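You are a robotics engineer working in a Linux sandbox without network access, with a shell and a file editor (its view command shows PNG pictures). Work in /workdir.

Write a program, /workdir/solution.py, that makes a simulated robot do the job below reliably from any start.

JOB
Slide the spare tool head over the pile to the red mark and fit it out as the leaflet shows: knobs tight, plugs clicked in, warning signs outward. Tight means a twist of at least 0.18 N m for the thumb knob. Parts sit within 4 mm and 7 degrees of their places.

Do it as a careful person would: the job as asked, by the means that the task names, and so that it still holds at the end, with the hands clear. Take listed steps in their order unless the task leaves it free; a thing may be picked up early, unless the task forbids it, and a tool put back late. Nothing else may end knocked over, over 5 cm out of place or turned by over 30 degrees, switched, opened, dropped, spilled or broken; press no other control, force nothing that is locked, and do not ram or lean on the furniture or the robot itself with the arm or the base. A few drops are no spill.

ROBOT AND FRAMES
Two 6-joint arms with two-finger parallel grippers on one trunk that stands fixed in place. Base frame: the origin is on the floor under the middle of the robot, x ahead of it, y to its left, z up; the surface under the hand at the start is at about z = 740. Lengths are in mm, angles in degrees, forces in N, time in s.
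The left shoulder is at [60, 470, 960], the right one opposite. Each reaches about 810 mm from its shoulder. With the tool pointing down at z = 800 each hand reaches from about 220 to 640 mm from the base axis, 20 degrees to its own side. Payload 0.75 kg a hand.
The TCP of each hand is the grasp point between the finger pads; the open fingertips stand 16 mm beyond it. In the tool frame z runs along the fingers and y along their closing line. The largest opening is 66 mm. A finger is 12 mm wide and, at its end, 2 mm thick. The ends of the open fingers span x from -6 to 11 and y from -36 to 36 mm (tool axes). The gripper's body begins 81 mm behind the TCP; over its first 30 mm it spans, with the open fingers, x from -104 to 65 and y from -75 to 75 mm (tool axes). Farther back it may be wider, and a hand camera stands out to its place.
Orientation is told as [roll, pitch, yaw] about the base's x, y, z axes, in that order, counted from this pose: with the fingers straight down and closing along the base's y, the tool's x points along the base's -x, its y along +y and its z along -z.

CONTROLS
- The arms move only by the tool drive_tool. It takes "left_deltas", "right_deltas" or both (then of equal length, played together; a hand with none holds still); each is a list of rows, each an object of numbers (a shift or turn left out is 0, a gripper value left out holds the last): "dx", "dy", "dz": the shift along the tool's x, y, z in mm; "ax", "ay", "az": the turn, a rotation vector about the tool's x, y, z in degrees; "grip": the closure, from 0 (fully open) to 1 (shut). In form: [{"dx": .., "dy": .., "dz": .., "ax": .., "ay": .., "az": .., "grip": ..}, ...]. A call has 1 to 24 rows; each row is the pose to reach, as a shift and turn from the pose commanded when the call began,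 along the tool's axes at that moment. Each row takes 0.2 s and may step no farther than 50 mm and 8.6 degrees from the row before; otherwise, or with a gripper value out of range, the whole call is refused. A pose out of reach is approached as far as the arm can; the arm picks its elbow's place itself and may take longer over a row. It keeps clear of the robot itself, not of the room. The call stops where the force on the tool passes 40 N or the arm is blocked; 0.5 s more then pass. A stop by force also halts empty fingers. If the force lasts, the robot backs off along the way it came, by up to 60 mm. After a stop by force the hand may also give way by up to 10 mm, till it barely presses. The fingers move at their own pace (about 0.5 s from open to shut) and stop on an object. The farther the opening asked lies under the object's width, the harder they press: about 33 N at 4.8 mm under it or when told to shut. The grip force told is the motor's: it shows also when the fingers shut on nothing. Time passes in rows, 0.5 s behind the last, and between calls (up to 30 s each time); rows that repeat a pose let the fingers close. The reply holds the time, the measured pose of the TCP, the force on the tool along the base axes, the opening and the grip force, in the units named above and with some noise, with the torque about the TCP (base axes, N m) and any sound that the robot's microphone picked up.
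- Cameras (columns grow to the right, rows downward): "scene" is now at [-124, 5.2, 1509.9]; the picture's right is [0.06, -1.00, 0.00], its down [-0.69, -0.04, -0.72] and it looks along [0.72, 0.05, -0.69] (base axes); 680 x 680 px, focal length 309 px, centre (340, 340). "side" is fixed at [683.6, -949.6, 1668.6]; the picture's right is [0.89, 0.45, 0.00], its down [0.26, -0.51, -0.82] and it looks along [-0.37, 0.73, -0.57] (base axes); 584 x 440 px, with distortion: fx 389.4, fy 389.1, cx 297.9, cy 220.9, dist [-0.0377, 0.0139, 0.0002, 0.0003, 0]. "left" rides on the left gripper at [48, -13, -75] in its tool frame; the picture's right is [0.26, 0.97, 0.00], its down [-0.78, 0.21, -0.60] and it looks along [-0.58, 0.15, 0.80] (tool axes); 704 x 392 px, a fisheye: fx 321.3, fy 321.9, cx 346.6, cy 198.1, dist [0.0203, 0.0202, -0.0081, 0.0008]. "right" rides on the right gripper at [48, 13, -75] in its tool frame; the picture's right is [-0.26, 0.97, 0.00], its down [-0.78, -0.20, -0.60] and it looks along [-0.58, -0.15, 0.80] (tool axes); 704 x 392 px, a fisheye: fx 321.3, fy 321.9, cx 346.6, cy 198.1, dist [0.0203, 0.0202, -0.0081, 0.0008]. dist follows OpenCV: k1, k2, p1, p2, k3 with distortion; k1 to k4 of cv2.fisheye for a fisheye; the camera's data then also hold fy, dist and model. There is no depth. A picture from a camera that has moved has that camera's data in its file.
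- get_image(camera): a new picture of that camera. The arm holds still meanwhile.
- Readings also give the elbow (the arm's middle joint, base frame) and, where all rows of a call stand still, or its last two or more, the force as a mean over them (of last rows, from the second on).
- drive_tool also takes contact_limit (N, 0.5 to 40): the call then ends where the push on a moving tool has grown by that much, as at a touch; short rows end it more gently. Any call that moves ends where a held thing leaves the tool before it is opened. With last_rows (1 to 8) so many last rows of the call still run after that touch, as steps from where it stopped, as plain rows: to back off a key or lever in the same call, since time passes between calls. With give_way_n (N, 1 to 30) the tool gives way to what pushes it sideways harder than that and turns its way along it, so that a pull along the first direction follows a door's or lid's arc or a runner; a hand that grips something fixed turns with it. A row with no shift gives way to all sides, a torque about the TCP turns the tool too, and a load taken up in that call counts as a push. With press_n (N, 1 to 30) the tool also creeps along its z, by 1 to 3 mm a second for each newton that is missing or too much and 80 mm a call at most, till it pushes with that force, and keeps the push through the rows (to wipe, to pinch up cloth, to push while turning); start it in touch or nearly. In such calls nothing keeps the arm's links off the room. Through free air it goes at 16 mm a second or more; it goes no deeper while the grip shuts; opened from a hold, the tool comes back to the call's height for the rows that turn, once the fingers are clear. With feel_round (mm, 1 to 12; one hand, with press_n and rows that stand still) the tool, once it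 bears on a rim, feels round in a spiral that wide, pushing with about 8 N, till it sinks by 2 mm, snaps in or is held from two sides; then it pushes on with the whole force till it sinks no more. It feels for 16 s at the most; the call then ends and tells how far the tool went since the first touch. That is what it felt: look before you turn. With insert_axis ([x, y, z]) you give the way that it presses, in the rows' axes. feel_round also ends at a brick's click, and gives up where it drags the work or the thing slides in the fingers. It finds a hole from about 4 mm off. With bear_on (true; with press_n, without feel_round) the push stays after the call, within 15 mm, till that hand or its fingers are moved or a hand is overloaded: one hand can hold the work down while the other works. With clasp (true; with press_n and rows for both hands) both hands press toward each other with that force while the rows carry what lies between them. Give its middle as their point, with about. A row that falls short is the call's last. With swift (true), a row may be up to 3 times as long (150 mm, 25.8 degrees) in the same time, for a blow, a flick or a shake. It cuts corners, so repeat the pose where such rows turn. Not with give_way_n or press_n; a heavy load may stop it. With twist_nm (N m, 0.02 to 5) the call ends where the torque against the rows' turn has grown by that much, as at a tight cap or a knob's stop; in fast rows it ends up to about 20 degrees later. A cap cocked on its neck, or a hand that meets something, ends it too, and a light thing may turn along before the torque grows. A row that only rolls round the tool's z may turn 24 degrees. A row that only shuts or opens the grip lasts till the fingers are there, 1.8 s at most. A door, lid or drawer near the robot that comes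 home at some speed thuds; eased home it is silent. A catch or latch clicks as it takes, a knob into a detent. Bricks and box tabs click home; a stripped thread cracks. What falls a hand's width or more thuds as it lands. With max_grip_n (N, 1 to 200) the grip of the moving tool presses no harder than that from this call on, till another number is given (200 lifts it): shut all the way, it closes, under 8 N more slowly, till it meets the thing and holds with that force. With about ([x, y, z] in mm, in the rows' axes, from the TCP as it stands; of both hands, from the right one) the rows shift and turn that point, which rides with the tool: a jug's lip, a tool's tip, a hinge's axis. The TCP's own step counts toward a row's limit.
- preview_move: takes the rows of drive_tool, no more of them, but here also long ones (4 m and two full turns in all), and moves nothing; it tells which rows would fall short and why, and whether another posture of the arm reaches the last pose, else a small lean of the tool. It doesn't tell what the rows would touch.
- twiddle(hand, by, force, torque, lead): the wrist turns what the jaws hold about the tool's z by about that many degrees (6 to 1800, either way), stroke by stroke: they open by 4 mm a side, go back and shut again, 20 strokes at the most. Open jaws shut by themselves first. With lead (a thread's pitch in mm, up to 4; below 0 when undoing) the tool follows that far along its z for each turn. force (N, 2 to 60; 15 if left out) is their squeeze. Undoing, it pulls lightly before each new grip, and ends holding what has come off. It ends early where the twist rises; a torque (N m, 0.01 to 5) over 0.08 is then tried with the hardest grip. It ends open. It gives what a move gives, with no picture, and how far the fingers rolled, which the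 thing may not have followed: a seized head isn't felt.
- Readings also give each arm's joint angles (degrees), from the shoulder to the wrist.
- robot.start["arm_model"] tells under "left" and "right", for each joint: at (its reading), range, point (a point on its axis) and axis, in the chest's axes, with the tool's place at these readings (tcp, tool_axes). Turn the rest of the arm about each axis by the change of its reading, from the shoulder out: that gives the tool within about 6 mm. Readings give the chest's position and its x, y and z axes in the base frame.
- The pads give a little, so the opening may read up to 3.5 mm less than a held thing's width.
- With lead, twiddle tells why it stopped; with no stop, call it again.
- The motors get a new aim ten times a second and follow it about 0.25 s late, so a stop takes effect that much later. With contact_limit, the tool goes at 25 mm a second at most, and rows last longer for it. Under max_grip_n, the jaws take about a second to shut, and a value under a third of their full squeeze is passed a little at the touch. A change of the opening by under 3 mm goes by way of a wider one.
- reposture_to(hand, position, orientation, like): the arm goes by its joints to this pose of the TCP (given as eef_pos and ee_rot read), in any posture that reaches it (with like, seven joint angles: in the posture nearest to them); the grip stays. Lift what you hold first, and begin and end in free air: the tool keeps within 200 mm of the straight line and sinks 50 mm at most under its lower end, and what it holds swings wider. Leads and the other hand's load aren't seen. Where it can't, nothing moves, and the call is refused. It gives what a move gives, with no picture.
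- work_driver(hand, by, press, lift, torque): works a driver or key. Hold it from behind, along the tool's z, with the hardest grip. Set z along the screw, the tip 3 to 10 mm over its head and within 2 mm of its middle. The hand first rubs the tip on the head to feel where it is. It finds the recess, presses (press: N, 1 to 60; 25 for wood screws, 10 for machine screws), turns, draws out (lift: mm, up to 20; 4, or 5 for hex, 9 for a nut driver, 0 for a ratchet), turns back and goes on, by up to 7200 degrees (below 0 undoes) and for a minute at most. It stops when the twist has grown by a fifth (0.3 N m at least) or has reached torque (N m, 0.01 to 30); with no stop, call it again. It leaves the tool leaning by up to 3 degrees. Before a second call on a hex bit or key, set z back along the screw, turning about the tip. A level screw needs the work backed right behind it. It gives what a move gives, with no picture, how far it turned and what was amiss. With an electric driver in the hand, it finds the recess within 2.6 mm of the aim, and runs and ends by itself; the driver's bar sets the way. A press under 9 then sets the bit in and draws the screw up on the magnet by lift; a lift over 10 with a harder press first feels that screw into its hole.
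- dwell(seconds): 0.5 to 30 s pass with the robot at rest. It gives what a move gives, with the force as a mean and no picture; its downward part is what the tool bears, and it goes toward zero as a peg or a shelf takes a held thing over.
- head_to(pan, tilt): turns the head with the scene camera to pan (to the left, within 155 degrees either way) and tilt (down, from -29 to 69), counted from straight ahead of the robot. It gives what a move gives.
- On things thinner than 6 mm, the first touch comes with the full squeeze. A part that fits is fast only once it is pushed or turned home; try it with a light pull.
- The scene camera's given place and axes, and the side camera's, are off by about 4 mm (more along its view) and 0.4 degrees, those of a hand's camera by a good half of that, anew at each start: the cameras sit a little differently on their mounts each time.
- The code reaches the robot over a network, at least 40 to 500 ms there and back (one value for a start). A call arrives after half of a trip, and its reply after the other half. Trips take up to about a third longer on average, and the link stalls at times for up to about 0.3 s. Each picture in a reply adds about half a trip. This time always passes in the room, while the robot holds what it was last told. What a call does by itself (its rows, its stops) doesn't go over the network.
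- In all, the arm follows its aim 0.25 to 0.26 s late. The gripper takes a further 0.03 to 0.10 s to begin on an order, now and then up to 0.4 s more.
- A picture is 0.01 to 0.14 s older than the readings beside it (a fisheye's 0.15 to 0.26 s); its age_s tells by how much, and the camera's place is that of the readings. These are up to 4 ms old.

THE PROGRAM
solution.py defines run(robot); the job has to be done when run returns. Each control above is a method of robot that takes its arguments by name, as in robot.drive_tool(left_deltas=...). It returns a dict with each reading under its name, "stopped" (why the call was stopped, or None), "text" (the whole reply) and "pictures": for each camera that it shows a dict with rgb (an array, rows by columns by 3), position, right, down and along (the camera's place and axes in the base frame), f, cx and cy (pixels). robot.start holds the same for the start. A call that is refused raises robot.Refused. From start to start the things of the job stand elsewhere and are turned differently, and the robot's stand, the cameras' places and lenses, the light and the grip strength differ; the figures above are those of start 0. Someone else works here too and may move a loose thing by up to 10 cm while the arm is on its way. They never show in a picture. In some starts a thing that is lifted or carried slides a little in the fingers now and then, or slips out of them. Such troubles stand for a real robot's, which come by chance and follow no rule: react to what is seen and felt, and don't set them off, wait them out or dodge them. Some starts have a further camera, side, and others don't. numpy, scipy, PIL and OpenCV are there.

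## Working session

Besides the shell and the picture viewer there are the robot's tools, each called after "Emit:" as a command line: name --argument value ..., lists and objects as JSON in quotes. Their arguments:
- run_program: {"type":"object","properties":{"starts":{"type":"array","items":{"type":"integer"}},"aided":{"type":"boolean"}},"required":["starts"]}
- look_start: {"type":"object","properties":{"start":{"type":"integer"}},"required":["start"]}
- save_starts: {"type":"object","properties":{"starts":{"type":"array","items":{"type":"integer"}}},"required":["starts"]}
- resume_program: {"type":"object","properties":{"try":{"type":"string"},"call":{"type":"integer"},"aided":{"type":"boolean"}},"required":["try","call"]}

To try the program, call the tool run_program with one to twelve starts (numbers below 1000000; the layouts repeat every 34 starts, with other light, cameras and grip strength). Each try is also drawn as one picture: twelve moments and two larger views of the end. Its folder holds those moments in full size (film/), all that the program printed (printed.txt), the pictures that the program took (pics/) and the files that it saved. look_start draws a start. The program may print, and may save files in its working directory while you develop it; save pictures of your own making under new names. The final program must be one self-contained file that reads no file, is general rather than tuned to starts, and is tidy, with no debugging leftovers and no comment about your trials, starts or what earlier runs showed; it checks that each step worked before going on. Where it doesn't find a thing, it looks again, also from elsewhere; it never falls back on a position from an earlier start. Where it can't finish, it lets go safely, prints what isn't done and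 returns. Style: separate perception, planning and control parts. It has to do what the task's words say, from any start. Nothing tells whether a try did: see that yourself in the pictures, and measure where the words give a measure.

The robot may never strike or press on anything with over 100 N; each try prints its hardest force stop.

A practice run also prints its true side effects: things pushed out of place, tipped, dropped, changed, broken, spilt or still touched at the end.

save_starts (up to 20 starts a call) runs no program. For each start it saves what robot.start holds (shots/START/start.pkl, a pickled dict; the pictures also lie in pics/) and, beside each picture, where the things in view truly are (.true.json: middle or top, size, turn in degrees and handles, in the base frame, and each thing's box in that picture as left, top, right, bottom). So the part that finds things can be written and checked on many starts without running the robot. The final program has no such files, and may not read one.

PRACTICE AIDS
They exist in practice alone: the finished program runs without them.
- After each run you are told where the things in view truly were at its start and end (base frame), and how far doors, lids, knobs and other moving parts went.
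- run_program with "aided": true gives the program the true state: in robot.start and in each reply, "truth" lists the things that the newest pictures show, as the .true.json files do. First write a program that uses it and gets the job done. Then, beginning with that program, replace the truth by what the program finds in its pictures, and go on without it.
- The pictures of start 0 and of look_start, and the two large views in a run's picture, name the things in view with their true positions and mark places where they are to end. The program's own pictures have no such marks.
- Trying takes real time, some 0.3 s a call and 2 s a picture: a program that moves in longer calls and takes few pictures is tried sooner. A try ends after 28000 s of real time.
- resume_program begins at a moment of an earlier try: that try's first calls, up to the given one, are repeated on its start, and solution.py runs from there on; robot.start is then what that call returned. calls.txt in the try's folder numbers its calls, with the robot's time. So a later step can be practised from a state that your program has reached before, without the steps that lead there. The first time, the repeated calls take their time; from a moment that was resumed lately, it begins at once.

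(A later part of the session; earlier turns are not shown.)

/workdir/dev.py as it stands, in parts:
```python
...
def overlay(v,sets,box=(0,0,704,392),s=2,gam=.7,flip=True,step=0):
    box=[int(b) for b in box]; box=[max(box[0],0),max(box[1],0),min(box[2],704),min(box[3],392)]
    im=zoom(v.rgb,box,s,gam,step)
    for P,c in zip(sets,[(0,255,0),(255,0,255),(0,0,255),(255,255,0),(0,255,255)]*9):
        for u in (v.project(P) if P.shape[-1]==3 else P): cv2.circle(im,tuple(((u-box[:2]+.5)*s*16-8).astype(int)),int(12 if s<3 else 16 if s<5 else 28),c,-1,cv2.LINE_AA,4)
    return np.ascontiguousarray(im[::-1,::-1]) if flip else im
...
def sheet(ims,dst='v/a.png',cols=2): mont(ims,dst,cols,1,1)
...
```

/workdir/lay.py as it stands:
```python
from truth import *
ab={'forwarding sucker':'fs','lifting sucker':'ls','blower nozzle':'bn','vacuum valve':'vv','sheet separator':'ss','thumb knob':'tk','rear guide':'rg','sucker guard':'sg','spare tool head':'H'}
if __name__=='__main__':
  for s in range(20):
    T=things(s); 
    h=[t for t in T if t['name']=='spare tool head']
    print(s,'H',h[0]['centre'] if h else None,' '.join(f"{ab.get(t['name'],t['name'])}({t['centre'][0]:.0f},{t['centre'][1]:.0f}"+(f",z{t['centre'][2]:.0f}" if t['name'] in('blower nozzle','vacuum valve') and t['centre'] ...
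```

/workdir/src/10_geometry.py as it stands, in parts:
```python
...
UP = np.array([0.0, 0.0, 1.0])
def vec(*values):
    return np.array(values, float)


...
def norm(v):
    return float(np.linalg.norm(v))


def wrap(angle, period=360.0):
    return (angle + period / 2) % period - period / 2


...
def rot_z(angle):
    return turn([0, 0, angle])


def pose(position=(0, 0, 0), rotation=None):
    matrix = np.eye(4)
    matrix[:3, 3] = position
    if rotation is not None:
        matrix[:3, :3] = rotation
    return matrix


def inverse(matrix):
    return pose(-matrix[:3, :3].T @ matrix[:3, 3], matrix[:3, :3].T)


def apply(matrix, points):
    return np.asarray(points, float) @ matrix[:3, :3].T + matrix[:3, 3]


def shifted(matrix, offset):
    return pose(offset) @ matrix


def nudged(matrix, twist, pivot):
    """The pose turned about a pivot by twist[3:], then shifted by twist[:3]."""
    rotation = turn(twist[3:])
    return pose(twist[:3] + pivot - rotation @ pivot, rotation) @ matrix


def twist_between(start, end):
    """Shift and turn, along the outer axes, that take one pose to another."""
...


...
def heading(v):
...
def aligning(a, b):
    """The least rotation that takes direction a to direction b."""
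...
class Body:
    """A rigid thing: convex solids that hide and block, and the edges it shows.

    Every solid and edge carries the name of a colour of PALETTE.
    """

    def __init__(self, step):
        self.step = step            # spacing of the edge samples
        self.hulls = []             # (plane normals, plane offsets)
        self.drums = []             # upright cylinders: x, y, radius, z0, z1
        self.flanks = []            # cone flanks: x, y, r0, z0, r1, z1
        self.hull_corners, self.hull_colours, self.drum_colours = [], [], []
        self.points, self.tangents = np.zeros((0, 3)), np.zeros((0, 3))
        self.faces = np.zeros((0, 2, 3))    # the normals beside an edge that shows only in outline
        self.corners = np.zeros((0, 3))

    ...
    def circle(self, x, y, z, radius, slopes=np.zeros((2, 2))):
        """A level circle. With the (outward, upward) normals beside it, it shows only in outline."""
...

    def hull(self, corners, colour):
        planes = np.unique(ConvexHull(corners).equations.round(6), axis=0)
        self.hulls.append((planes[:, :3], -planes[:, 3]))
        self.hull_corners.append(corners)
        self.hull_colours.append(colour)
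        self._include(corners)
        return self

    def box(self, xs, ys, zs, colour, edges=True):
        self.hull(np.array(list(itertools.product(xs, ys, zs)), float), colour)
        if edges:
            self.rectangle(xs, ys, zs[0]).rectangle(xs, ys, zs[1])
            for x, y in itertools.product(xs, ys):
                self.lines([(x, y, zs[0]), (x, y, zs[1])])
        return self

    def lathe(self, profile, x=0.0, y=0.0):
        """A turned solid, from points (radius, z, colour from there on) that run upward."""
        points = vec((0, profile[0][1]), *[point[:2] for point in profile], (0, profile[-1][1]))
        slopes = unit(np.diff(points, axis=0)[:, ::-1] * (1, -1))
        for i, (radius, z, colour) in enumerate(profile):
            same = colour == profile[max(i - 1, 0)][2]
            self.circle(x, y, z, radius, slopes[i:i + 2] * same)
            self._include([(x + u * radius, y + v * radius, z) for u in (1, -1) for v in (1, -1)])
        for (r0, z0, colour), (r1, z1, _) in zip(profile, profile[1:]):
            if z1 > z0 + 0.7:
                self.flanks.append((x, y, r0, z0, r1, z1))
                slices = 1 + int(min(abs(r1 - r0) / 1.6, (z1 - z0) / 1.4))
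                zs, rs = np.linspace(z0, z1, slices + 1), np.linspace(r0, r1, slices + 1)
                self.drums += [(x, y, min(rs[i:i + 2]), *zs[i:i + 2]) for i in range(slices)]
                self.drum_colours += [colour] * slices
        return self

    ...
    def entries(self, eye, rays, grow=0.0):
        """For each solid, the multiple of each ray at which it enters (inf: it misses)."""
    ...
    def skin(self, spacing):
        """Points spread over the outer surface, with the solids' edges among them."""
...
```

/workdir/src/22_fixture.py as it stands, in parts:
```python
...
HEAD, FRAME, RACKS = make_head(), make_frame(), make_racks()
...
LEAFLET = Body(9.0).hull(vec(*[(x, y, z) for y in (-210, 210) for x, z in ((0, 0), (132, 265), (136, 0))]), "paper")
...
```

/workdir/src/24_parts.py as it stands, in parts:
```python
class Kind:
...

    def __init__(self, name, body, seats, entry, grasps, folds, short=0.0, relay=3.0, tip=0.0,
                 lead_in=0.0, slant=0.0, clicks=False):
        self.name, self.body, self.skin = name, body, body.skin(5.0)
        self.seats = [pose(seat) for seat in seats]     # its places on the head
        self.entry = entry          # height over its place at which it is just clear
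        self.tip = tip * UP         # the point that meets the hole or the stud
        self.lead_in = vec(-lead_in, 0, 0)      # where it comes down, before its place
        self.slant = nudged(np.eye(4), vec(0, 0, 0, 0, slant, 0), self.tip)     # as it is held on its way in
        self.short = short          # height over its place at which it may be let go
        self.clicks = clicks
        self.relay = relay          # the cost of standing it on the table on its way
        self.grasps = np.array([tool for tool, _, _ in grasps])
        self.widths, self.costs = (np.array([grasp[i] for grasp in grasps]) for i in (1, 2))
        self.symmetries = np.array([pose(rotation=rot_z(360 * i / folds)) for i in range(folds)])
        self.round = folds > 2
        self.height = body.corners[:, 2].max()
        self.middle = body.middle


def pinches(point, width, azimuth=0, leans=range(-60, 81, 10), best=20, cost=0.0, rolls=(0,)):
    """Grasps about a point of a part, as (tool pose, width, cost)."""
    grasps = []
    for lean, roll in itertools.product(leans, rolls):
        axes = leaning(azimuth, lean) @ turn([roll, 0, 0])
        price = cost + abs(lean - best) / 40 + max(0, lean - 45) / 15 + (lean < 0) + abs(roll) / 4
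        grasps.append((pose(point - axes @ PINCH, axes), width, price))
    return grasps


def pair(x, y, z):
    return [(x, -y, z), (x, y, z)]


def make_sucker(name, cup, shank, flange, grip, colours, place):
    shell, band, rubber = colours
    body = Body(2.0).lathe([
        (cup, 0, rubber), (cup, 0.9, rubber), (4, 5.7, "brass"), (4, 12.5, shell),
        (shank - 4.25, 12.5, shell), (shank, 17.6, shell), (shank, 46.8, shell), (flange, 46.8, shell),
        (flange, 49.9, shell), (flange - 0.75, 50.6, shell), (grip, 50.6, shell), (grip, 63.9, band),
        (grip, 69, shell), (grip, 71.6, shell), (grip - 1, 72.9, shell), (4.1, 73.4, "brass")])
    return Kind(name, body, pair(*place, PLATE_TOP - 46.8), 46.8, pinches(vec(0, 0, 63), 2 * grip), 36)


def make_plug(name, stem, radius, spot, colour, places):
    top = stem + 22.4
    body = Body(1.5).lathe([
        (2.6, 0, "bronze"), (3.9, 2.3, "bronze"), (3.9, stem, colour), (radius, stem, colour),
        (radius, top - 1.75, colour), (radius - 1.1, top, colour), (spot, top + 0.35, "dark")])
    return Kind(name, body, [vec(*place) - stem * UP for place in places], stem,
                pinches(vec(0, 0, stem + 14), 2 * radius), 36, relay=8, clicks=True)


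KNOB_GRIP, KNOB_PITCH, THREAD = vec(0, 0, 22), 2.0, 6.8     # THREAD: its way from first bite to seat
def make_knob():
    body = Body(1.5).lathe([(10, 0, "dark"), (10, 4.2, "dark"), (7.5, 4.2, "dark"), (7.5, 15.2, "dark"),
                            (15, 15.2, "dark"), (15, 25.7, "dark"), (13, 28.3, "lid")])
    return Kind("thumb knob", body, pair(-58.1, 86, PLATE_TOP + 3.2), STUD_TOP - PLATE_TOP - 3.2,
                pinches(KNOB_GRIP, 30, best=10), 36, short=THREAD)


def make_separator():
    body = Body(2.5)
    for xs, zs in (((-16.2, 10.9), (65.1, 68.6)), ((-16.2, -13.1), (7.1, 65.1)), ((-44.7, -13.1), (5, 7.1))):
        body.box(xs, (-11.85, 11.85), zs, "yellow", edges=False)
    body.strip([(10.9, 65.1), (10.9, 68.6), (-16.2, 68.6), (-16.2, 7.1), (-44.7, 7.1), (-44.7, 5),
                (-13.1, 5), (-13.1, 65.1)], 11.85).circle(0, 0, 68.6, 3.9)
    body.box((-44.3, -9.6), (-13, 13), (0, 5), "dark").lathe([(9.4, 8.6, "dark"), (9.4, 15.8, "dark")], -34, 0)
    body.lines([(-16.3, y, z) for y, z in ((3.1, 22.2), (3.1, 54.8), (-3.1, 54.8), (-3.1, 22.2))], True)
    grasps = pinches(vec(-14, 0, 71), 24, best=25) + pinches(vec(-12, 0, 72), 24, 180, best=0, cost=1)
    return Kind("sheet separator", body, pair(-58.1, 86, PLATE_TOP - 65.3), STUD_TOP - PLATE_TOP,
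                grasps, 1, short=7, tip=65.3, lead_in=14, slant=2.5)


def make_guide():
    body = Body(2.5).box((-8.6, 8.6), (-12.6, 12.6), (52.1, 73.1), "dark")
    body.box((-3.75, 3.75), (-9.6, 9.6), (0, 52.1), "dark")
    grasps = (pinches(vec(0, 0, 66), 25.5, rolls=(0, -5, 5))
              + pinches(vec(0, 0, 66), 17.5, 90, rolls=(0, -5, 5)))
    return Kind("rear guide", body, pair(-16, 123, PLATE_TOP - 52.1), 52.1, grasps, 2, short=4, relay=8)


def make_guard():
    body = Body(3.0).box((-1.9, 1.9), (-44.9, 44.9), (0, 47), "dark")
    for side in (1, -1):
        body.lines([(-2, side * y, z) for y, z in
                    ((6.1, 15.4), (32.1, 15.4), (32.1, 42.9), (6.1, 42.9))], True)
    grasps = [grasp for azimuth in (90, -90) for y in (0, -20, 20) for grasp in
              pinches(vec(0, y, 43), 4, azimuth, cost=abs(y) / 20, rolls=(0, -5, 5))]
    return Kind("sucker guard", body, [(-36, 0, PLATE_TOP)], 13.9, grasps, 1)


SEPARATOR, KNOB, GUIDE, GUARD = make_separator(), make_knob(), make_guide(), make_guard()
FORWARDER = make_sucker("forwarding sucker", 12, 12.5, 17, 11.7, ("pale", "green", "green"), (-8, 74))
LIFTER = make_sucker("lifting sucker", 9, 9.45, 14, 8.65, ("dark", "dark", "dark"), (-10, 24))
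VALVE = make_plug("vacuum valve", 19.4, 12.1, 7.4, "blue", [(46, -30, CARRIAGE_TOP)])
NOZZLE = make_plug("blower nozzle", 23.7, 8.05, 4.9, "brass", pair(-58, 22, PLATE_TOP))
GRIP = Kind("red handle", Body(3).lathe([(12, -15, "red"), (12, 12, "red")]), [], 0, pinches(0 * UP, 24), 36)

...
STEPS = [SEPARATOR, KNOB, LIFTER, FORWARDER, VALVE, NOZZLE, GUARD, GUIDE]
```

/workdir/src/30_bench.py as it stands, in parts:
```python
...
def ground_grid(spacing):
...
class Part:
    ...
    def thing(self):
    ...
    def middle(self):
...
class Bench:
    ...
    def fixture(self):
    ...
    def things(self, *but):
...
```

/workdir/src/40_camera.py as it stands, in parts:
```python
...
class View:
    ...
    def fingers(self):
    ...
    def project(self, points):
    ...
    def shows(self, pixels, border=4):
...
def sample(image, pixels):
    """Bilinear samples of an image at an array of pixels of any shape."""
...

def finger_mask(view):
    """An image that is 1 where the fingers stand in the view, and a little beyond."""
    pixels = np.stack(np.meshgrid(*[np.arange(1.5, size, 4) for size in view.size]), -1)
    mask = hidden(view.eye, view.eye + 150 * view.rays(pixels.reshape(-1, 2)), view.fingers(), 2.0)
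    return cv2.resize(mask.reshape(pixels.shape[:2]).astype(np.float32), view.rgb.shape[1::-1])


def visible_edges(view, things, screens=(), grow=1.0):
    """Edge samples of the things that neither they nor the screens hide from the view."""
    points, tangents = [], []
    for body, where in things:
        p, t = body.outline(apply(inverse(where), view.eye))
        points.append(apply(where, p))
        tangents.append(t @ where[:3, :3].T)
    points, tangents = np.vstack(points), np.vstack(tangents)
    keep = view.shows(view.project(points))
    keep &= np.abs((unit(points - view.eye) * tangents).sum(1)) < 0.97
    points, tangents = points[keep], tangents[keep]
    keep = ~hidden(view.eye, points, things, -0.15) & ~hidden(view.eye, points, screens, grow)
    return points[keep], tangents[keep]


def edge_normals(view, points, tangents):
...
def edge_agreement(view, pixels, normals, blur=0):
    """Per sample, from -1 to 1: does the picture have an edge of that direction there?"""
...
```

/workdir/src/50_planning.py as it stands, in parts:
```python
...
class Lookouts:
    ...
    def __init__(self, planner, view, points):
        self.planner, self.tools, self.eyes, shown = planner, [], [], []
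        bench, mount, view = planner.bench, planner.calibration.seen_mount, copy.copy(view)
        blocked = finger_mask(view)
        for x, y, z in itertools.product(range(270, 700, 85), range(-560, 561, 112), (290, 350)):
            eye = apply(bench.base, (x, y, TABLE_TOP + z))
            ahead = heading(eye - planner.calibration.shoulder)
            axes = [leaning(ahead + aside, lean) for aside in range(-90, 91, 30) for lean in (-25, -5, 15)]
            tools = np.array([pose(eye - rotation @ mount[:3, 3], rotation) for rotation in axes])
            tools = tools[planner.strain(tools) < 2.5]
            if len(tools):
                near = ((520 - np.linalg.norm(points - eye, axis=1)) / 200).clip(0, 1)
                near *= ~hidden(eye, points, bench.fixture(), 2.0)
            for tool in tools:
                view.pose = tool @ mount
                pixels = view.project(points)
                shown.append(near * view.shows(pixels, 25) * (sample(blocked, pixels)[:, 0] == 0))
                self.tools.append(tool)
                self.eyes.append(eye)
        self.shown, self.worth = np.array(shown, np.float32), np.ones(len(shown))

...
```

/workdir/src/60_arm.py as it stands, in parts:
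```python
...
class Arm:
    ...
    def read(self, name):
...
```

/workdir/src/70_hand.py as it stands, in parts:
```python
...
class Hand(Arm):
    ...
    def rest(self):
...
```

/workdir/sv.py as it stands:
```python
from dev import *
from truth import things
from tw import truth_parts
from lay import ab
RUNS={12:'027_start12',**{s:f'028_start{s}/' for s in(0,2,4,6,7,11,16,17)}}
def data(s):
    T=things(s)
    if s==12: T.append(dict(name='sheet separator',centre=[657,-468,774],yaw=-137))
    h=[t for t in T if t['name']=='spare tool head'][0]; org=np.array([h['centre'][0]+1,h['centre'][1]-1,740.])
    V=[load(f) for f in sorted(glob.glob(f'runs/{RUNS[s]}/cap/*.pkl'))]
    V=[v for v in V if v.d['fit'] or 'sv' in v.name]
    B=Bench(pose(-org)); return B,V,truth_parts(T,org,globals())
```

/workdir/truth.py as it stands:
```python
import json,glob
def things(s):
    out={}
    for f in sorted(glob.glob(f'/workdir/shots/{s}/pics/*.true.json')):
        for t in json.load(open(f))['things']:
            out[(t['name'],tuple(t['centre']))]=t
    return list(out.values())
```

View /workdir/v/a.png

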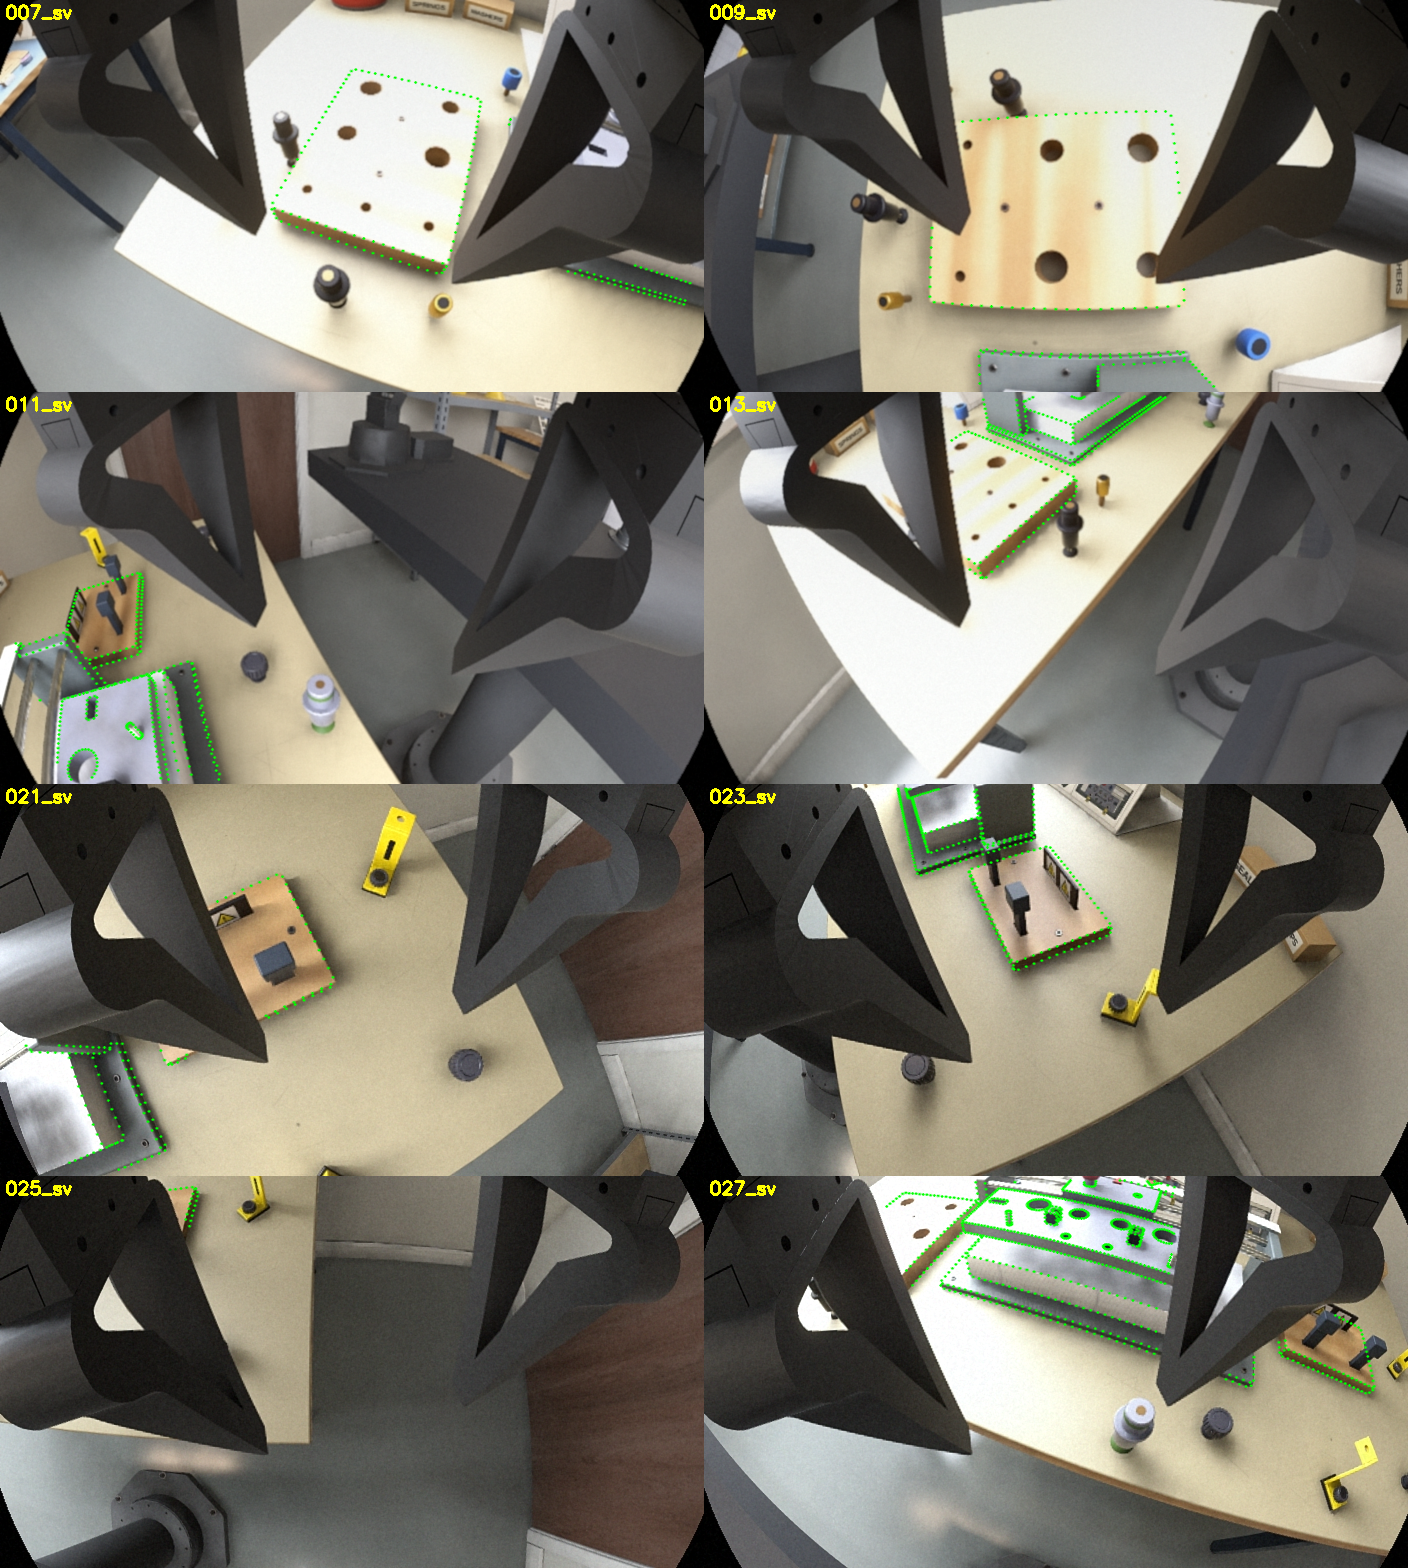

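```bash
cd /workdir && python - <<'EOF'
import re
# colours only mark painted bands on turned parts now
p='src/10_geometry.py'; s=open(p).read()
s=s.replace('''    """A rigid thing: convex solids that hide and block, and the edges it shows.

    Every solid and edge carries the name of a colour of PALETTE.
    """''','''    """A rigid thing: convex solids that hide and block, and the edges it shows."""''')
s=s.replace("        self.hull_corners, self.hull_colours, self.drum_colours = [], [], []\n","        self.hull_corners = []\n")
s=s.replace("def hull(self, corners, colour):","def hull(self, corners):").replace("        self.hull_colours.append(colour)\n","")
s=s.replace("def box(self, xs, ys, zs, colour, edges=True):","def box(self, xs, ys, zs, edges=True):").replace("float), colour)","float))")
s=s.replace("for (r0, z0, colour), (r1, z1, _)","for (r0, z0, _), (r1, z1, _)").replace("                self.drum_colours += [colour] * slices\n","")
open(p,'w').write(s)
for p in('src/20_models.py','src/22_fixture.py','src/24_parts.py'):
    s=open(p).read()
    s=re.sub(r'\), "(dark|plate|grey|paper|steel|wood|yellow)"(\)|, edges)',r')\2',s)
    s=s.replace('zs, "yellow", edges','zs, edges')
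    open(p,'w').write(s)
p='src/24_parts.py'; s=open(p).read()
s=s.replace("""    def __init__(self, name, body, seats, entry, grasps, folds, short=0.0, relay=3.0, tip=0.0,
                 lead_in=0.0, slant=0.0, clicks=False):
        self.name, self.body, self.skin = name, body, body.skin(5.0)
""","""    def __init__(self, name, body, seats, entry, grasps, folds, tint=None, bulk=(0, 0, 0), sides=((1, 0, 0),),
                 short=0.0, relay=3.0, tip=0.0, lead_in=0.0, slant=0.0, clicks=False):
        self.name, self.body, self.skin = name, body, body.skin(5.0)
        self.tint, self.bulk = tint, vec(*bulk)         # its colour, and the point where most of that is
        self.rests = [np.eye(4)] + [self._lying(vec(*side)) for side in sides]
""")
s=s.replace("""        self.middle = body.middle

""","""        self.middle = body.middle

    def _lying(self, side):
        \"\"\"Its pose on a table when it has fallen toward one side.\"\"\"
        planes = ConvexHull(self.skin).equations
        facing = planes[planes[:, :3] @ side > 0.1]
        reach = -(facing[:, :3] @ self.skin.mean(0) + facing[:, 3]) / (facing[:, :3] @ side)
        *normal, offset = facing[reach.argmin()]
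        return pose(-offset * UP, aligning(vec(*normal), -UP))

""")
s=s.replace("def pair(x, y, z):",'''# Colours against the table's, as log ratios (lightness, red, yellow): the mean and the spread.
DARK, PALE = vec((-0.85, -0.05, -0.22), (0.35, 0.12, 0.2)), vec((-0.2, -0.05, -0.22), (0.3, 0.08, 0.1))
BRASS, YELLOW = vec((-0.55, 0.17, 0.52), (0.25, 0.09, 0.2)), vec((-0.1, 0.04, 0.9), (0.3, 0.1, 0.35))
BLUE = vec((-0.45, -0.32, -0.72), (0.35, 0.17, 0.27))


def pair(x, y, z):''')
s=s.replace("grip, colours, place):","grip, colours, tint, place):").replace("pinches(vec(0, 0, 63), 2 * grip), 36)","pinches(vec(0, 0, 63), 2 * grip), 36,\n                tint, (0, 0, 44))")
s=s.replace("spot, colour, places):","spot, colour, tint, places):").replace("36, relay=8, clicks=True)","36, tint, (0, 0, stem + 10), relay=8, clicks=True)")
s=s.replace("36, short=THREAD)","36, DARK, (0, 0, 19), short=THREAD)")
s=s.replace("grasps, 1, short=7, tip=65.3, lead_in=14, slant=2.5)","grasps, 1, YELLOW, (-10, 0, 60), [(1, 0, 0), (-1, 0, 0), (0, 1, 0), (0, -1, 0)],\n                short=7, tip=65.3, lead_in=14, slant=2.5)")
s=s.replace("52.1, grasps, 2, short=4, relay=8)","52.1, grasps, 2,\n                DARK, (0, 0, 61), [(1, 0, 0), (0, 1, 0)], short=4, relay=8)")
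s=s.replace("13.9, grasps, 1)","13.9, grasps, 1, DARK, (0, 0, 30), [(1, 0, 0)])")
s=s.replace('"green"), (-8, 74))','"green"), PALE, (-8, 74))').replace('"dark"), (-10, 24))','"dark"), DARK, (-10, 24))').replace('"blue", [(46','"blue", BLUE, [(46').replace('"brass", pair(-58','"brass", BRASS, pair(-58')
s=s.replace("[], 0, pinches(0 * UP, 24), 36)","[], 0, pinches(0 * UP, 24), 36)")
open(p,'w').write(s)

p='src/40_camera.py'; s=open(p).read()
a=s.index("def finger_mask"); b=s.index("def visible_edges")
s=s[:a]+'''def depth_image(view, things, coarseness=3):
    """For each pixel, how far the view reaches before it meets one of the things, a little grown."""
    pixels = np.stack(np.meshgrid(*[np.arange((coarseness - 1) / 2, size, coarseness) for size in view.size]), -1)
    rays = view.rays(pixels.reshape(-1, 2))
    depth = np.full(len(rays), 5000.0)
    for body, where in things:
        eye, local = apply(inverse(where), view.eye), rays @ where[:3, :3]
        near = np.linalg.norm(np.cross(local, body.middle - eye), axis=1) < body.radius + 2
        depth[near] = np.minimum(depth[near], body.entries(eye, local[near], 1.0).min(0))
    depth = cv2.erode(depth.reshape(pixels.shape[:2]).astype(np.float32), np.ones((2, 2)))
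    return cv2.resize(depth, None, fx=coarseness, fy=coarseness, interpolation=cv2.INTER_NEAREST)


'''+s[b:]
open(p,'w').write(s)
p='src/50_planning.py'; s=open(p).read()
s=s.replace("blocked = finger_mask(view)","depth = depth_image(view, view.fingers())").replace("(sample(blocked, pixels)[:, 0] == 0)","(sample(depth, pixels)[:, 0] > 1000)")
open(p,'w').write(s)
EOF
cat >> src/46_search.py <<'EOF'


class Survey:
    """Several views of the table, searched together for parts that are not known yet."""

    SPACING = 4.0
    TO_TINT = np.float32([[1 / 3, 1 / 3, 1 / 3], [1, -1, 0], [0.5, 0.5, -1]])

    def __init__(self, things):
        self.things, self.views = things, []        # things: what is known, and may hide a part
        self.ground = ground_grid(self.SPACING)

    def add(self, view):
        view.depth = depth_image(view, self.things + view.fingers())
        table = self.ground[::5, ::5].reshape(-1, 3)
        pixels, weights = self._see(view, table[(table[:, 2] == 0) & (table[:, 0] < 150)])
        if (weights > 0).sum() > 10:
            table_tone = np.median(sample(view.tone, pixels[weights > 0]), 0)
            view.tint = (view.tone - table_tone) @ self.TO_TINT.T
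            self.views.append(view)

    @staticmethod
    def _see(view, points):
        """The points' pixels, and how well the view shows each: from 0 to 1."""
        pixels, distance = view.project(points), np.linalg.norm(points - view.eye, axis=-1)
        free = view.shows(pixels, 6) & (sample(view.depth, pixels)[..., 0] > distance - 3)
        return pixels, free * ((560 - distance) / 250).clip(0, 1)

    def spots(self, kind, height, count=8):
        """Points at a height over the ground at which the views agree on a patch of the kind's colour."""
        points, total, weight = self.ground + height * UP, 0.0, 0.3
        for view in self.views:
            pixels, weights = self._see(view, points)
            likeness = np.exp(-0.5 * (((view.tint - kind.tint[0]) / kind.tint[1]) ** 2).sum(2)).astype(np.float32)
            patch = cv2.GaussianBlur(likeness, (0, 0), 2.5) - 0.8 * cv2.blur(likeness, (61, 61))
            total, weight = total + weights * sample(patch, pixels)[..., 0], weight + weights
        score = cv2.GaussianBlur(total / weight, (0, 0), 1.0)
        peaks = (score == cv2.dilate(score, np.ones((9, 9)))) & (score > max(0.06, 0.2 * score.max()))
        return points[peaks][np.argsort(-score[peaks])[:count]]

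    def match(self, thing, reach, step, blur, most=5):
        """Shift a body over the table to where its edges agree best with the views: (score, pose)."""
        body, where = thing
        steps = np.arange(-reach, reach + 0.1, step)
        shifts = np.stack(np.meshgrid(steps, steps), -1).reshape(-1, 2)
        outline = apply(where, body.corners[::max(1, len(body.corners) // 12)])
        total, weight = np.zeros(len(shifts)), 60.0
        for view in sorted(self.views, key=lambda view: -self._see(view, outline)[1].sum())[:most]:
            points, tangents = visible_edges(view, [thing])
            weights = self._see(view, points)[1] if len(points) else np.zeros(0)
            if weights.any():
                points, tangents, weights = (array[weights > 0] for array in (points, tangents, weights))
                pixels, normals = edge_normals(view, points, tangents)
                flow = np.stack([view.project(points + axis) - pixels for axis in np.eye(3)[:2]])
                total += edge_agreement(view, pixels + np.tensordot(shifts, flow, 1), normals, blur) @ weights
                weight += weights.sum()
        return total.max() / weight, shifted(where, (*shifts[total.argmax()], 0))

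    def place(self, kind, rest, spot):
        """The best pose of a part that rests in some way with its bulk near a spot: (score, pose)."""
        def turned(where, yaw):
            return kind.body, nudged(where, vec(0, 0, 0, 0, 0, yaw), apply(where, kind.bulk))

        def best(options):
            return max(options, key=lambda option: option[0])

        where = shifted(rest, spot - apply(rest, kind.bulk))
        if kind.round and rest[2, 2] > 0.9:
            return self.match((kind.body, self.match((kind.body, where), 10, 2, 1.5)[1]), 2, 0.5, 0.8)
        _, where = best(self.match(turned(where, yaw), 14, 2, 2.0, 3) for yaw in range(0, 360, 15))
        _, where = best(self.match(turned(where, yaw), 3, 1, 1.2) for yaw in (-10, -5, 0, 5, 10))
        return best(self.match(turned(where, yaw), 1.5, 0.5, 0.8) for yaw in (-2, 0, 2))
EOF
cat > s1.py <<'EOF'
from sv import *
for s in map(int,sys.argv[1:]):
    B,V,P=data(s); t0=time.time(); S=Survey(B.fixture())
    for v in V: S.add(v)
    print('==',s,len(S.views),round(time.time()-t0,1))
    for k in STEPS[:-2]+[GUIDE]:
        t0=time.time(); sp=S.spots(k,k.bulk[2]); t1=time.time(); out=[]
        for q in sp[:6]:
            sc,w=S.place(k,k.rests[0],q); p=min(P,key=lambda p:norm(apply(p.pose,p.kind.bulk)[:2]-apply(w,k.bulk)[:2])); d=norm(apply(p.pose,p.kind.bulk)[:2]-apply(w,k.bulk)[:2])
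            out.append(f"{sc:.2f}"+('' if d>20 else f"*{d:.0f}"+('' if k.round else f"/{wrap(twist_between(p.pose,w)[5],360/len(k.symmetries)):.0f}") if p.kind is k else ab[p.kind.name]))
        print(f' {ab[k.name]} {t1-t0:.1f}+{time.time()-t1:.1f}s',' '.join(out))
EOF
python s1.py 12 0
```

```text
== 12 28 2.5
 ss 0.7+3.2s 0.66*0/0 0.63*1/1 0.17 0.21
 tk 0.6+0.6s 0.60*0 0.64*0 0.09 0.05 0.09 0.09
 ls 0.5+0.4s 0.15rg 0.14rg 0.06 0.05 0.07 0.03
 fs 0.5+0.3s 0.04 0.09 0.14tk 0.45*1 0.07 0.10
 vv 0.6+0.2s 0.65*2
 bn 0.6+0.2s 0.67*0 0.51*1 0.12 0.08 -0.01 -0.03
 rg 0.6+2.3s 0.07 0.10 0.05 0.26*1/0 0.10 0.28*1/-3
== 0 28 2.4
 ss 0.5+2.5s 0.58*2/-2 0.64*0/-1 0.12
 tk 0.5+0.9s 0.64*0 0.66*0 0.12rg 0.16 0.04 0.10rg
 ls 0.6+0.3s 0.20rg 0.18 0.19rg 0.07 -0.06 0.09
 fs 0.6+0.4s 0.13 0.05 0.39*1 0.06 0.06 0.05
 vv 0.6+0.1s 0.75*0 0.10 0.24fs
 bn 0.6+0.1s 0.67*0 0.33*1 0.09 0.17ss 0.05 0.08
 rg 0.6+2.0s 0.06 0.10 0.06 0.03 0.00 0.24*2/-3
```

```bash
cd /workdir && cat > s2.py <<'EOF'
from sv import *
def smap(self,kind,height):
        points, total, weight = self.ground + height * UP, 0.0, 0.3
        for view in self.views:
            pixels, weights = self._see(view, points)
            likeness = np.exp(-0.5 * (((view.tint - kind.tint[0]) / kind.tint[1]) ** 2).sum(2)).astype(np.float32)
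            patch = cv2.GaussianBlur(likeness, (0, 0), 2.5) - 0.8 * cv2.blur(likeness, (61, 61))
            total, weight = total + weights * sample(patch, pixels)[..., 0], weight + weights
        return cv2.GaussianBlur(total / weight, (0, 0), 1.0),weight
ims=[]
for s in (12,0):
    B,V,P=data(s); S=Survey(B.fixture())
    for v in V: S.add(v)
    for k in (LIFTER,FORWARDER):
        m,w=smap(S,k,k.bulk[2]); im=np.dstack([m*500+60,m*500+60,m*500+60+100*(w<1)]).clip(0,255).astype(np.uint8); im=cv2.resize(im,None,fx=2,fy=2)
        for p in P: cv2.circle(im,(int((p.middle[1]+570)/2),int((p.middle[0]+240)/2)),12,(0,255,0) if p.kind is k else (255,0,0),1)
        ims.append(im[::-1,::-1].copy())
sheet(ims)
EOF
python s2.py
```

```text
(no output)
```

View /workdir/v/a.png

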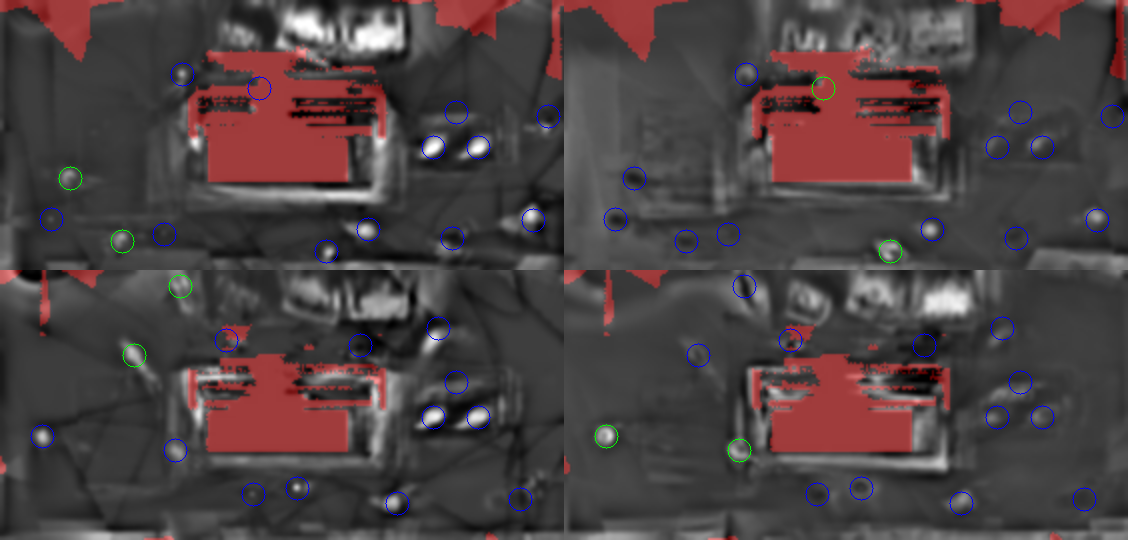

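```bash
cd /workdir && python - <<'EOF'
p='src/46_search.py'; s=open(p).read()
s=s.replace("def spots(self, kind, height, count=8):","def spots(self, kind, height):")
s=s.replace("""(score > max(0.06, 0.2 * score.max()))
        return points[peaks][np.argsort(-score[peaks])[:count]]""","""(score > 0.05)
        return points[peaks][np.argsort(-score[peaks])]""")
s=s.replace("""        def best(options):
            return max(options, key=lambda option: option[0])

""","")
s=s.replace("class Survey:",'''def best(options):
    """Of some (score, pose), the one with the highest score."""
    return max(options, key=lambda option: option[0])


class Survey:''')
s+='''
    def leaflet(self):
        """The leaflet's pose, behind the fixture, or None."""
        _, where = best(self.match((LEAFLET, pose((x, y, 0), rot_z(yaw))), 20, 4, 2.5, 4)
                        for x in (140, 180, 220) for y in (-140, -100, -60, -20) for yaw in range(-12, 13, 4))
        for reach, step, blur, yaws in ((8, 2, 2.0, (-3, -1.5, 0, 1.5, 3)), (2, 1, 1.0, (-1, -0.5, 0, 0.5, 1))):
            score, where = best(self.match((LEAFLET, where @ pose(rotation=rot_z(yaw))), reach, step, blur, 8)
                                for yaw in yaws)
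        self.ls=score
        return where if score > 0.15 else None

    def find(self, kind, count, known, lying=False):
        """The poses of up to count parts of a kind that do not coincide with known things."""
        def vacant(point):
            return all(body.distance(apply(inverse(where), [point]))[0] > 3 for body, where in known)

        found, known = [], list(known)
        options = [self.match((kind.body, slot), 3, 0.5, 0.8) for slot in kind.slots]
        for rest in kind.rests[1:] if lying else kind.rests[:1]:
            spots = (spot for spot in self.spots(kind, apply(rest, kind.bulk)[2]) if vacant(spot))
            for spot in itertools.islice(spots, 30 if kind.round and not lying else 6):
                if sum(score > self.SURE for score, _ in options) < count:
                    options.append(self.place(kind, rest, spot))
        self.log=[round(float(o[0]),2) for o in sorted(options, key=lambda option: -option[0])[:4]]
        for score, where in sorted(options, key=lambda option: -option[0]):
            if score > self.LIKELY and len(found) < count and vacant(apply(where, kind.bulk)):
                found.append(where)
                known.append((kind.body, where))
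        return found
'''
s=s.replace("    SPACING = 4.0\n","    SPACING, LIKELY, SURE = 4.0, 0.27, 0.45\n")
open(p,'w').write(s)
p='src/24_parts.py'; s=open(p).read()
s=s.replace("slant=0.0, clicks=False):","slant=0.0, clicks=False, slots=()):").replace("        self.clicks = clicks\n","        self.clicks = clicks\n        self.slots = [pose(slot) for slot in slots]     # where the rack holds it\n")
s=s.replace("short=4, relay=8)","short=4, relay=8, slots=[(5, -310, 0), (5, -400, 0)])").replace("(0, 0, 30), [(1, 0, 0)])","(0, 0, 30),\n                slots=[(75, -355, 0)])")
s=s.replace("DARK, PALE = vec((-0.85, -0.05, -0.22), (0.35, 0.12, 0.2)), vec((-0.2, -0.05, -0.22), (0.3, 0.08, 0.1))","BLACK, DARK = vec((-1.1, 0, -0.13), (0.3, 0.12, 0.2)), vec((-0.7, -0.07, -0.27), (0.3, 0.12, 0.15))").replace("BLUE = vec((-0.45, -0.32, -0.72), (0.35, 0.17, 0.27))","BLUE, PALE = vec((-0.45, -0.32, -0.72), (0.35, 0.17, 0.27)), vec((-0.2, -0.05, -0.22), (0.3, 0.08, 0.1))").replace('"dark"), DARK, (-10, 24))','"dark"), BLACK, (-10, 24))')
open(p,'w').write(s)
EOF
cat > s1.py <<'EOF'
from sv import *
for s in map(int,sys.argv[1:]):
    B,V,P=data(s); t0=time.time(); S=Survey(B.fixture())
    for v in V: S.add(v)
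    t1=time.time(); L=S.leaflet(); print('==',s,len(S.views),round(t1-t0,1),'leaf',round(S.ls,2),L is not None and (L[:2,3].round(),round(heading(L[:,0]),1)),round(time.time()-t1,1)); t0=time.time()
    known=B.fixture()+[(LEAFLET,L)]*(L is not None); out=[]
    for k in [GUIDE,GUARD,SEPARATOR,VALVE,NOZZLE,KNOB,FORWARDER,LIFTER]:
        F=S.find(k,len(k.seats),known); o=f'{ab[k.name]}{S.log}'
        if len(F)<len(k.seats): F+=S.find(k,len(k.seats)-len(F),known+[(k.body,w) for w in F],True); o+=f'lying{S.log}'
        for w in F:
            p=min(P,key=lambda p:norm(apply(p.pose,p.kind.bulk)-apply(w,k.bulk))); d=norm(apply(p.pose,p.kind.bulk)-apply(w,k.bulk)); known.append((k.body,w))
            if d>2.5 or p.kind is not k: o+=f' BAD{d:.0f}{ab[p.kind.name]}{w[:3,3].round()}'
        if len(F)<len(k.seats): o+=' MISSING'
        out.append(o.replace(', ',' ').replace('0.','.'))
    print('  ',' '.join(out),round(time.time()-t0,1))
EOF
python s1.py 12 0 2 4 6 > s1a.txt & python s1.py 7 11 16 17; wait; cat s1a.txt
```

```text
== 7 28 4.8 leaf 0.48 (array([222., -93.]), -2.5) 1.6
   rg[.57 .52] sg[.67] ss[.65 .49] vv[.69] bn[.63 .62] tk[.67 .54 .07] fs[.55 .43 .15 .12] ls[.57 .57] 9.1
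== 11 28 3.5 leaf 0.4 (array([219., -41.]), -2.5) 1.6
   rg[.54 .48] sg[.71] ss[.68 .68] vv[.72] bn[.54 .43 .12 .08] tk[.65 .58] fs[.51 .47 .09 .07] ls[.57 .56] 8.2
== 16 28 2.6 leaf 0.53 (array([ 150., -157.]), 1.0) 1.4
   rg[.55 .53] sg[.66] ss[.65 .64] vv[.61] bn[.62 .37 .17 .14] BAD4bn[ 99. 27.   .] tk[.63 .63] fs[.46 .45 .02] ls[.58 .54] 9.3
== 17 28 2.8 leaf 0.49 (array([ 223., -151.]), -3.5) 1.4
   rg[.58 .55] sg[.64] ss[.67 .64] vv[.66] bn[.67 .38 .08 .08] BAD4bn[-139.  342.    .] tk[.67 .65] fs[.6 .48 .07 .05] ls[.62 .58] 9.8
== 12 28 5.1 leaf 0.4 (array([207., -58.]), 4.5) 1.5
   rg[.57 .57] sg[.71] ss[.66 .63] vv[.65] bn[.67 .51] tk[.64 .6] fs[.45 .22 .14 .13]lying[.14 .12 .1 .09] MISSING ls[.56 .55] 13.7
== 0 28 5.0 leaf 0.49 (array([216., -66.]), 1.5) 1.5
   rg[.53 .52] sg[.68] ss[.64 .58] vv[.75] bn[.67 .33 .14 .11] tk[.66 .64] fs[.52 .39 .13 .12] ls[.59 .5 .1 .05] 10.0
== 2 28 2.7 leaf 0.51 (array([204., -51.]), -11.0) 1.6
   rg[.56 .55] sg[.66] ss[.66 .61] vv[.73] bn[.64 .6] tk[.67 .56] fs[.49 .38 .36 .14] ls[.58 .52] 10.5
== 4 28 2.6 leaf 0.47 (array([191., -54.]), -3.0) 1.5
   rg[.58 .55] sg[.69] ss[.68 .66] vv[.75] bn[.67 .65] tk[.64 .61] fs[.39 .38 .2 .11]lying[.27 .16 .15 .11] MISSING ls[.57 .55] 12.6
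== 6 25 2.1 leaf 0.56 (array([205., -48.]), -7.0) 1.5
   rg[.54 .53] sg[.66] ss[.65 .64] vv[.21 .18 .16]lying[.38 .22 .2 .08] BAD12vv[ 78. 186.  12.] bn[.64 .63] tk[.61 .61] fs[.49 .44 .32 .21] ls[.65 .56] 10.5
```

```bash
cd /workdir && python - <<'EOF'
p='src/46_search.py'; s=open(p).read()
a=s.index("    def find(self")
s=s[:a]+'''    def find(self, kind, count, known, lying=False):
        """The poses of up to count parts of a kind that do not coincide with known things."""
        def vacant(point, things):
            return all(body.distance(apply(inverse(where), [point]))[0] > 3 for body, where in things)

        def chosen(least):
            things = []
            for score, where in sorted(options, key=lambda option: -option[0]):
                if score > least and vacant(apply(where, kind.bulk), things + others):
                    things.append((kind.body, where))
            return [where for _, where in things[:count]]

        others = [thing for thing in known if thing[0] is not RACKS]
        options = [self.match((kind.body, slot @ pose(rotation=rot_z(yaw))), 3, 0.5, 0.8)
                   for slot in kind.slots for yaw in (0, 180)]
        for rest in kind.rests[1:] if lying else kind.rests[:1]:
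            spots = (spot for spot in self.spots(kind, apply(rest, kind.bulk)[2]) if vacant(spot, known))
            for spot in itertools.islice(spots, 30 if kind.round and not lying else 6):
                if len(chosen(self.SURE)) < count:
                    options.append(self.place(kind, rest, spot))
        return chosen(self.LIKELY)
'''
s=s.replace("range(-12, 13, 4)","range(-16, 17, 4)").replace("        self.ls=score\n","")
open(p,'w').write(s)
EOF
cat > s2.py <<'EOF'
from sv import *
B,V,P=data(6); S=Survey(B.fixture())
for v in V: S.add(v)
w=S.find(VALVE,1,B.fixture(),True)[0]; print(w,VALVE.rests[1],apply(w,VALVE.middle)); L=S.leaflet()
c=apply(w,VALVE.bulk); ims=[]
for v in sorted(S.views,key=lambda v:-S._see(v,c[None])[1][0])[:4]:
    u=v.project(c); ims.append(overlay(v,[visible_edges(v,[(VALVE.body,w)],B.fixture())[0]],(u[0]-45,u[1]-40,u[0]+45,u[1]+40),s=4))
v=V[0]; ims.append(overlay(v,[visible_edges(v,[(LEAFLET,L)],B.fixture()+v.fingers())[0]],s=1)[:320,170:530])
sheet(ims,cols=5)
EOF
python s2.py
```

```text
[[  0.    -0.98   0.21  77.89]
 [  0.     0.21   0.98 185.74]
 [ -1.     0.     0.    11.65]
 [  0.     0.     0.     1.  ]] [[ 0.    0.    1.    0.  ]
 [ 0.    1.    0.    0.  ]
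 [-1.    0.    0.   11.65]
 [ 0.    0.    0.    1.  ]] [ 82.27 206.36  11.65]
```

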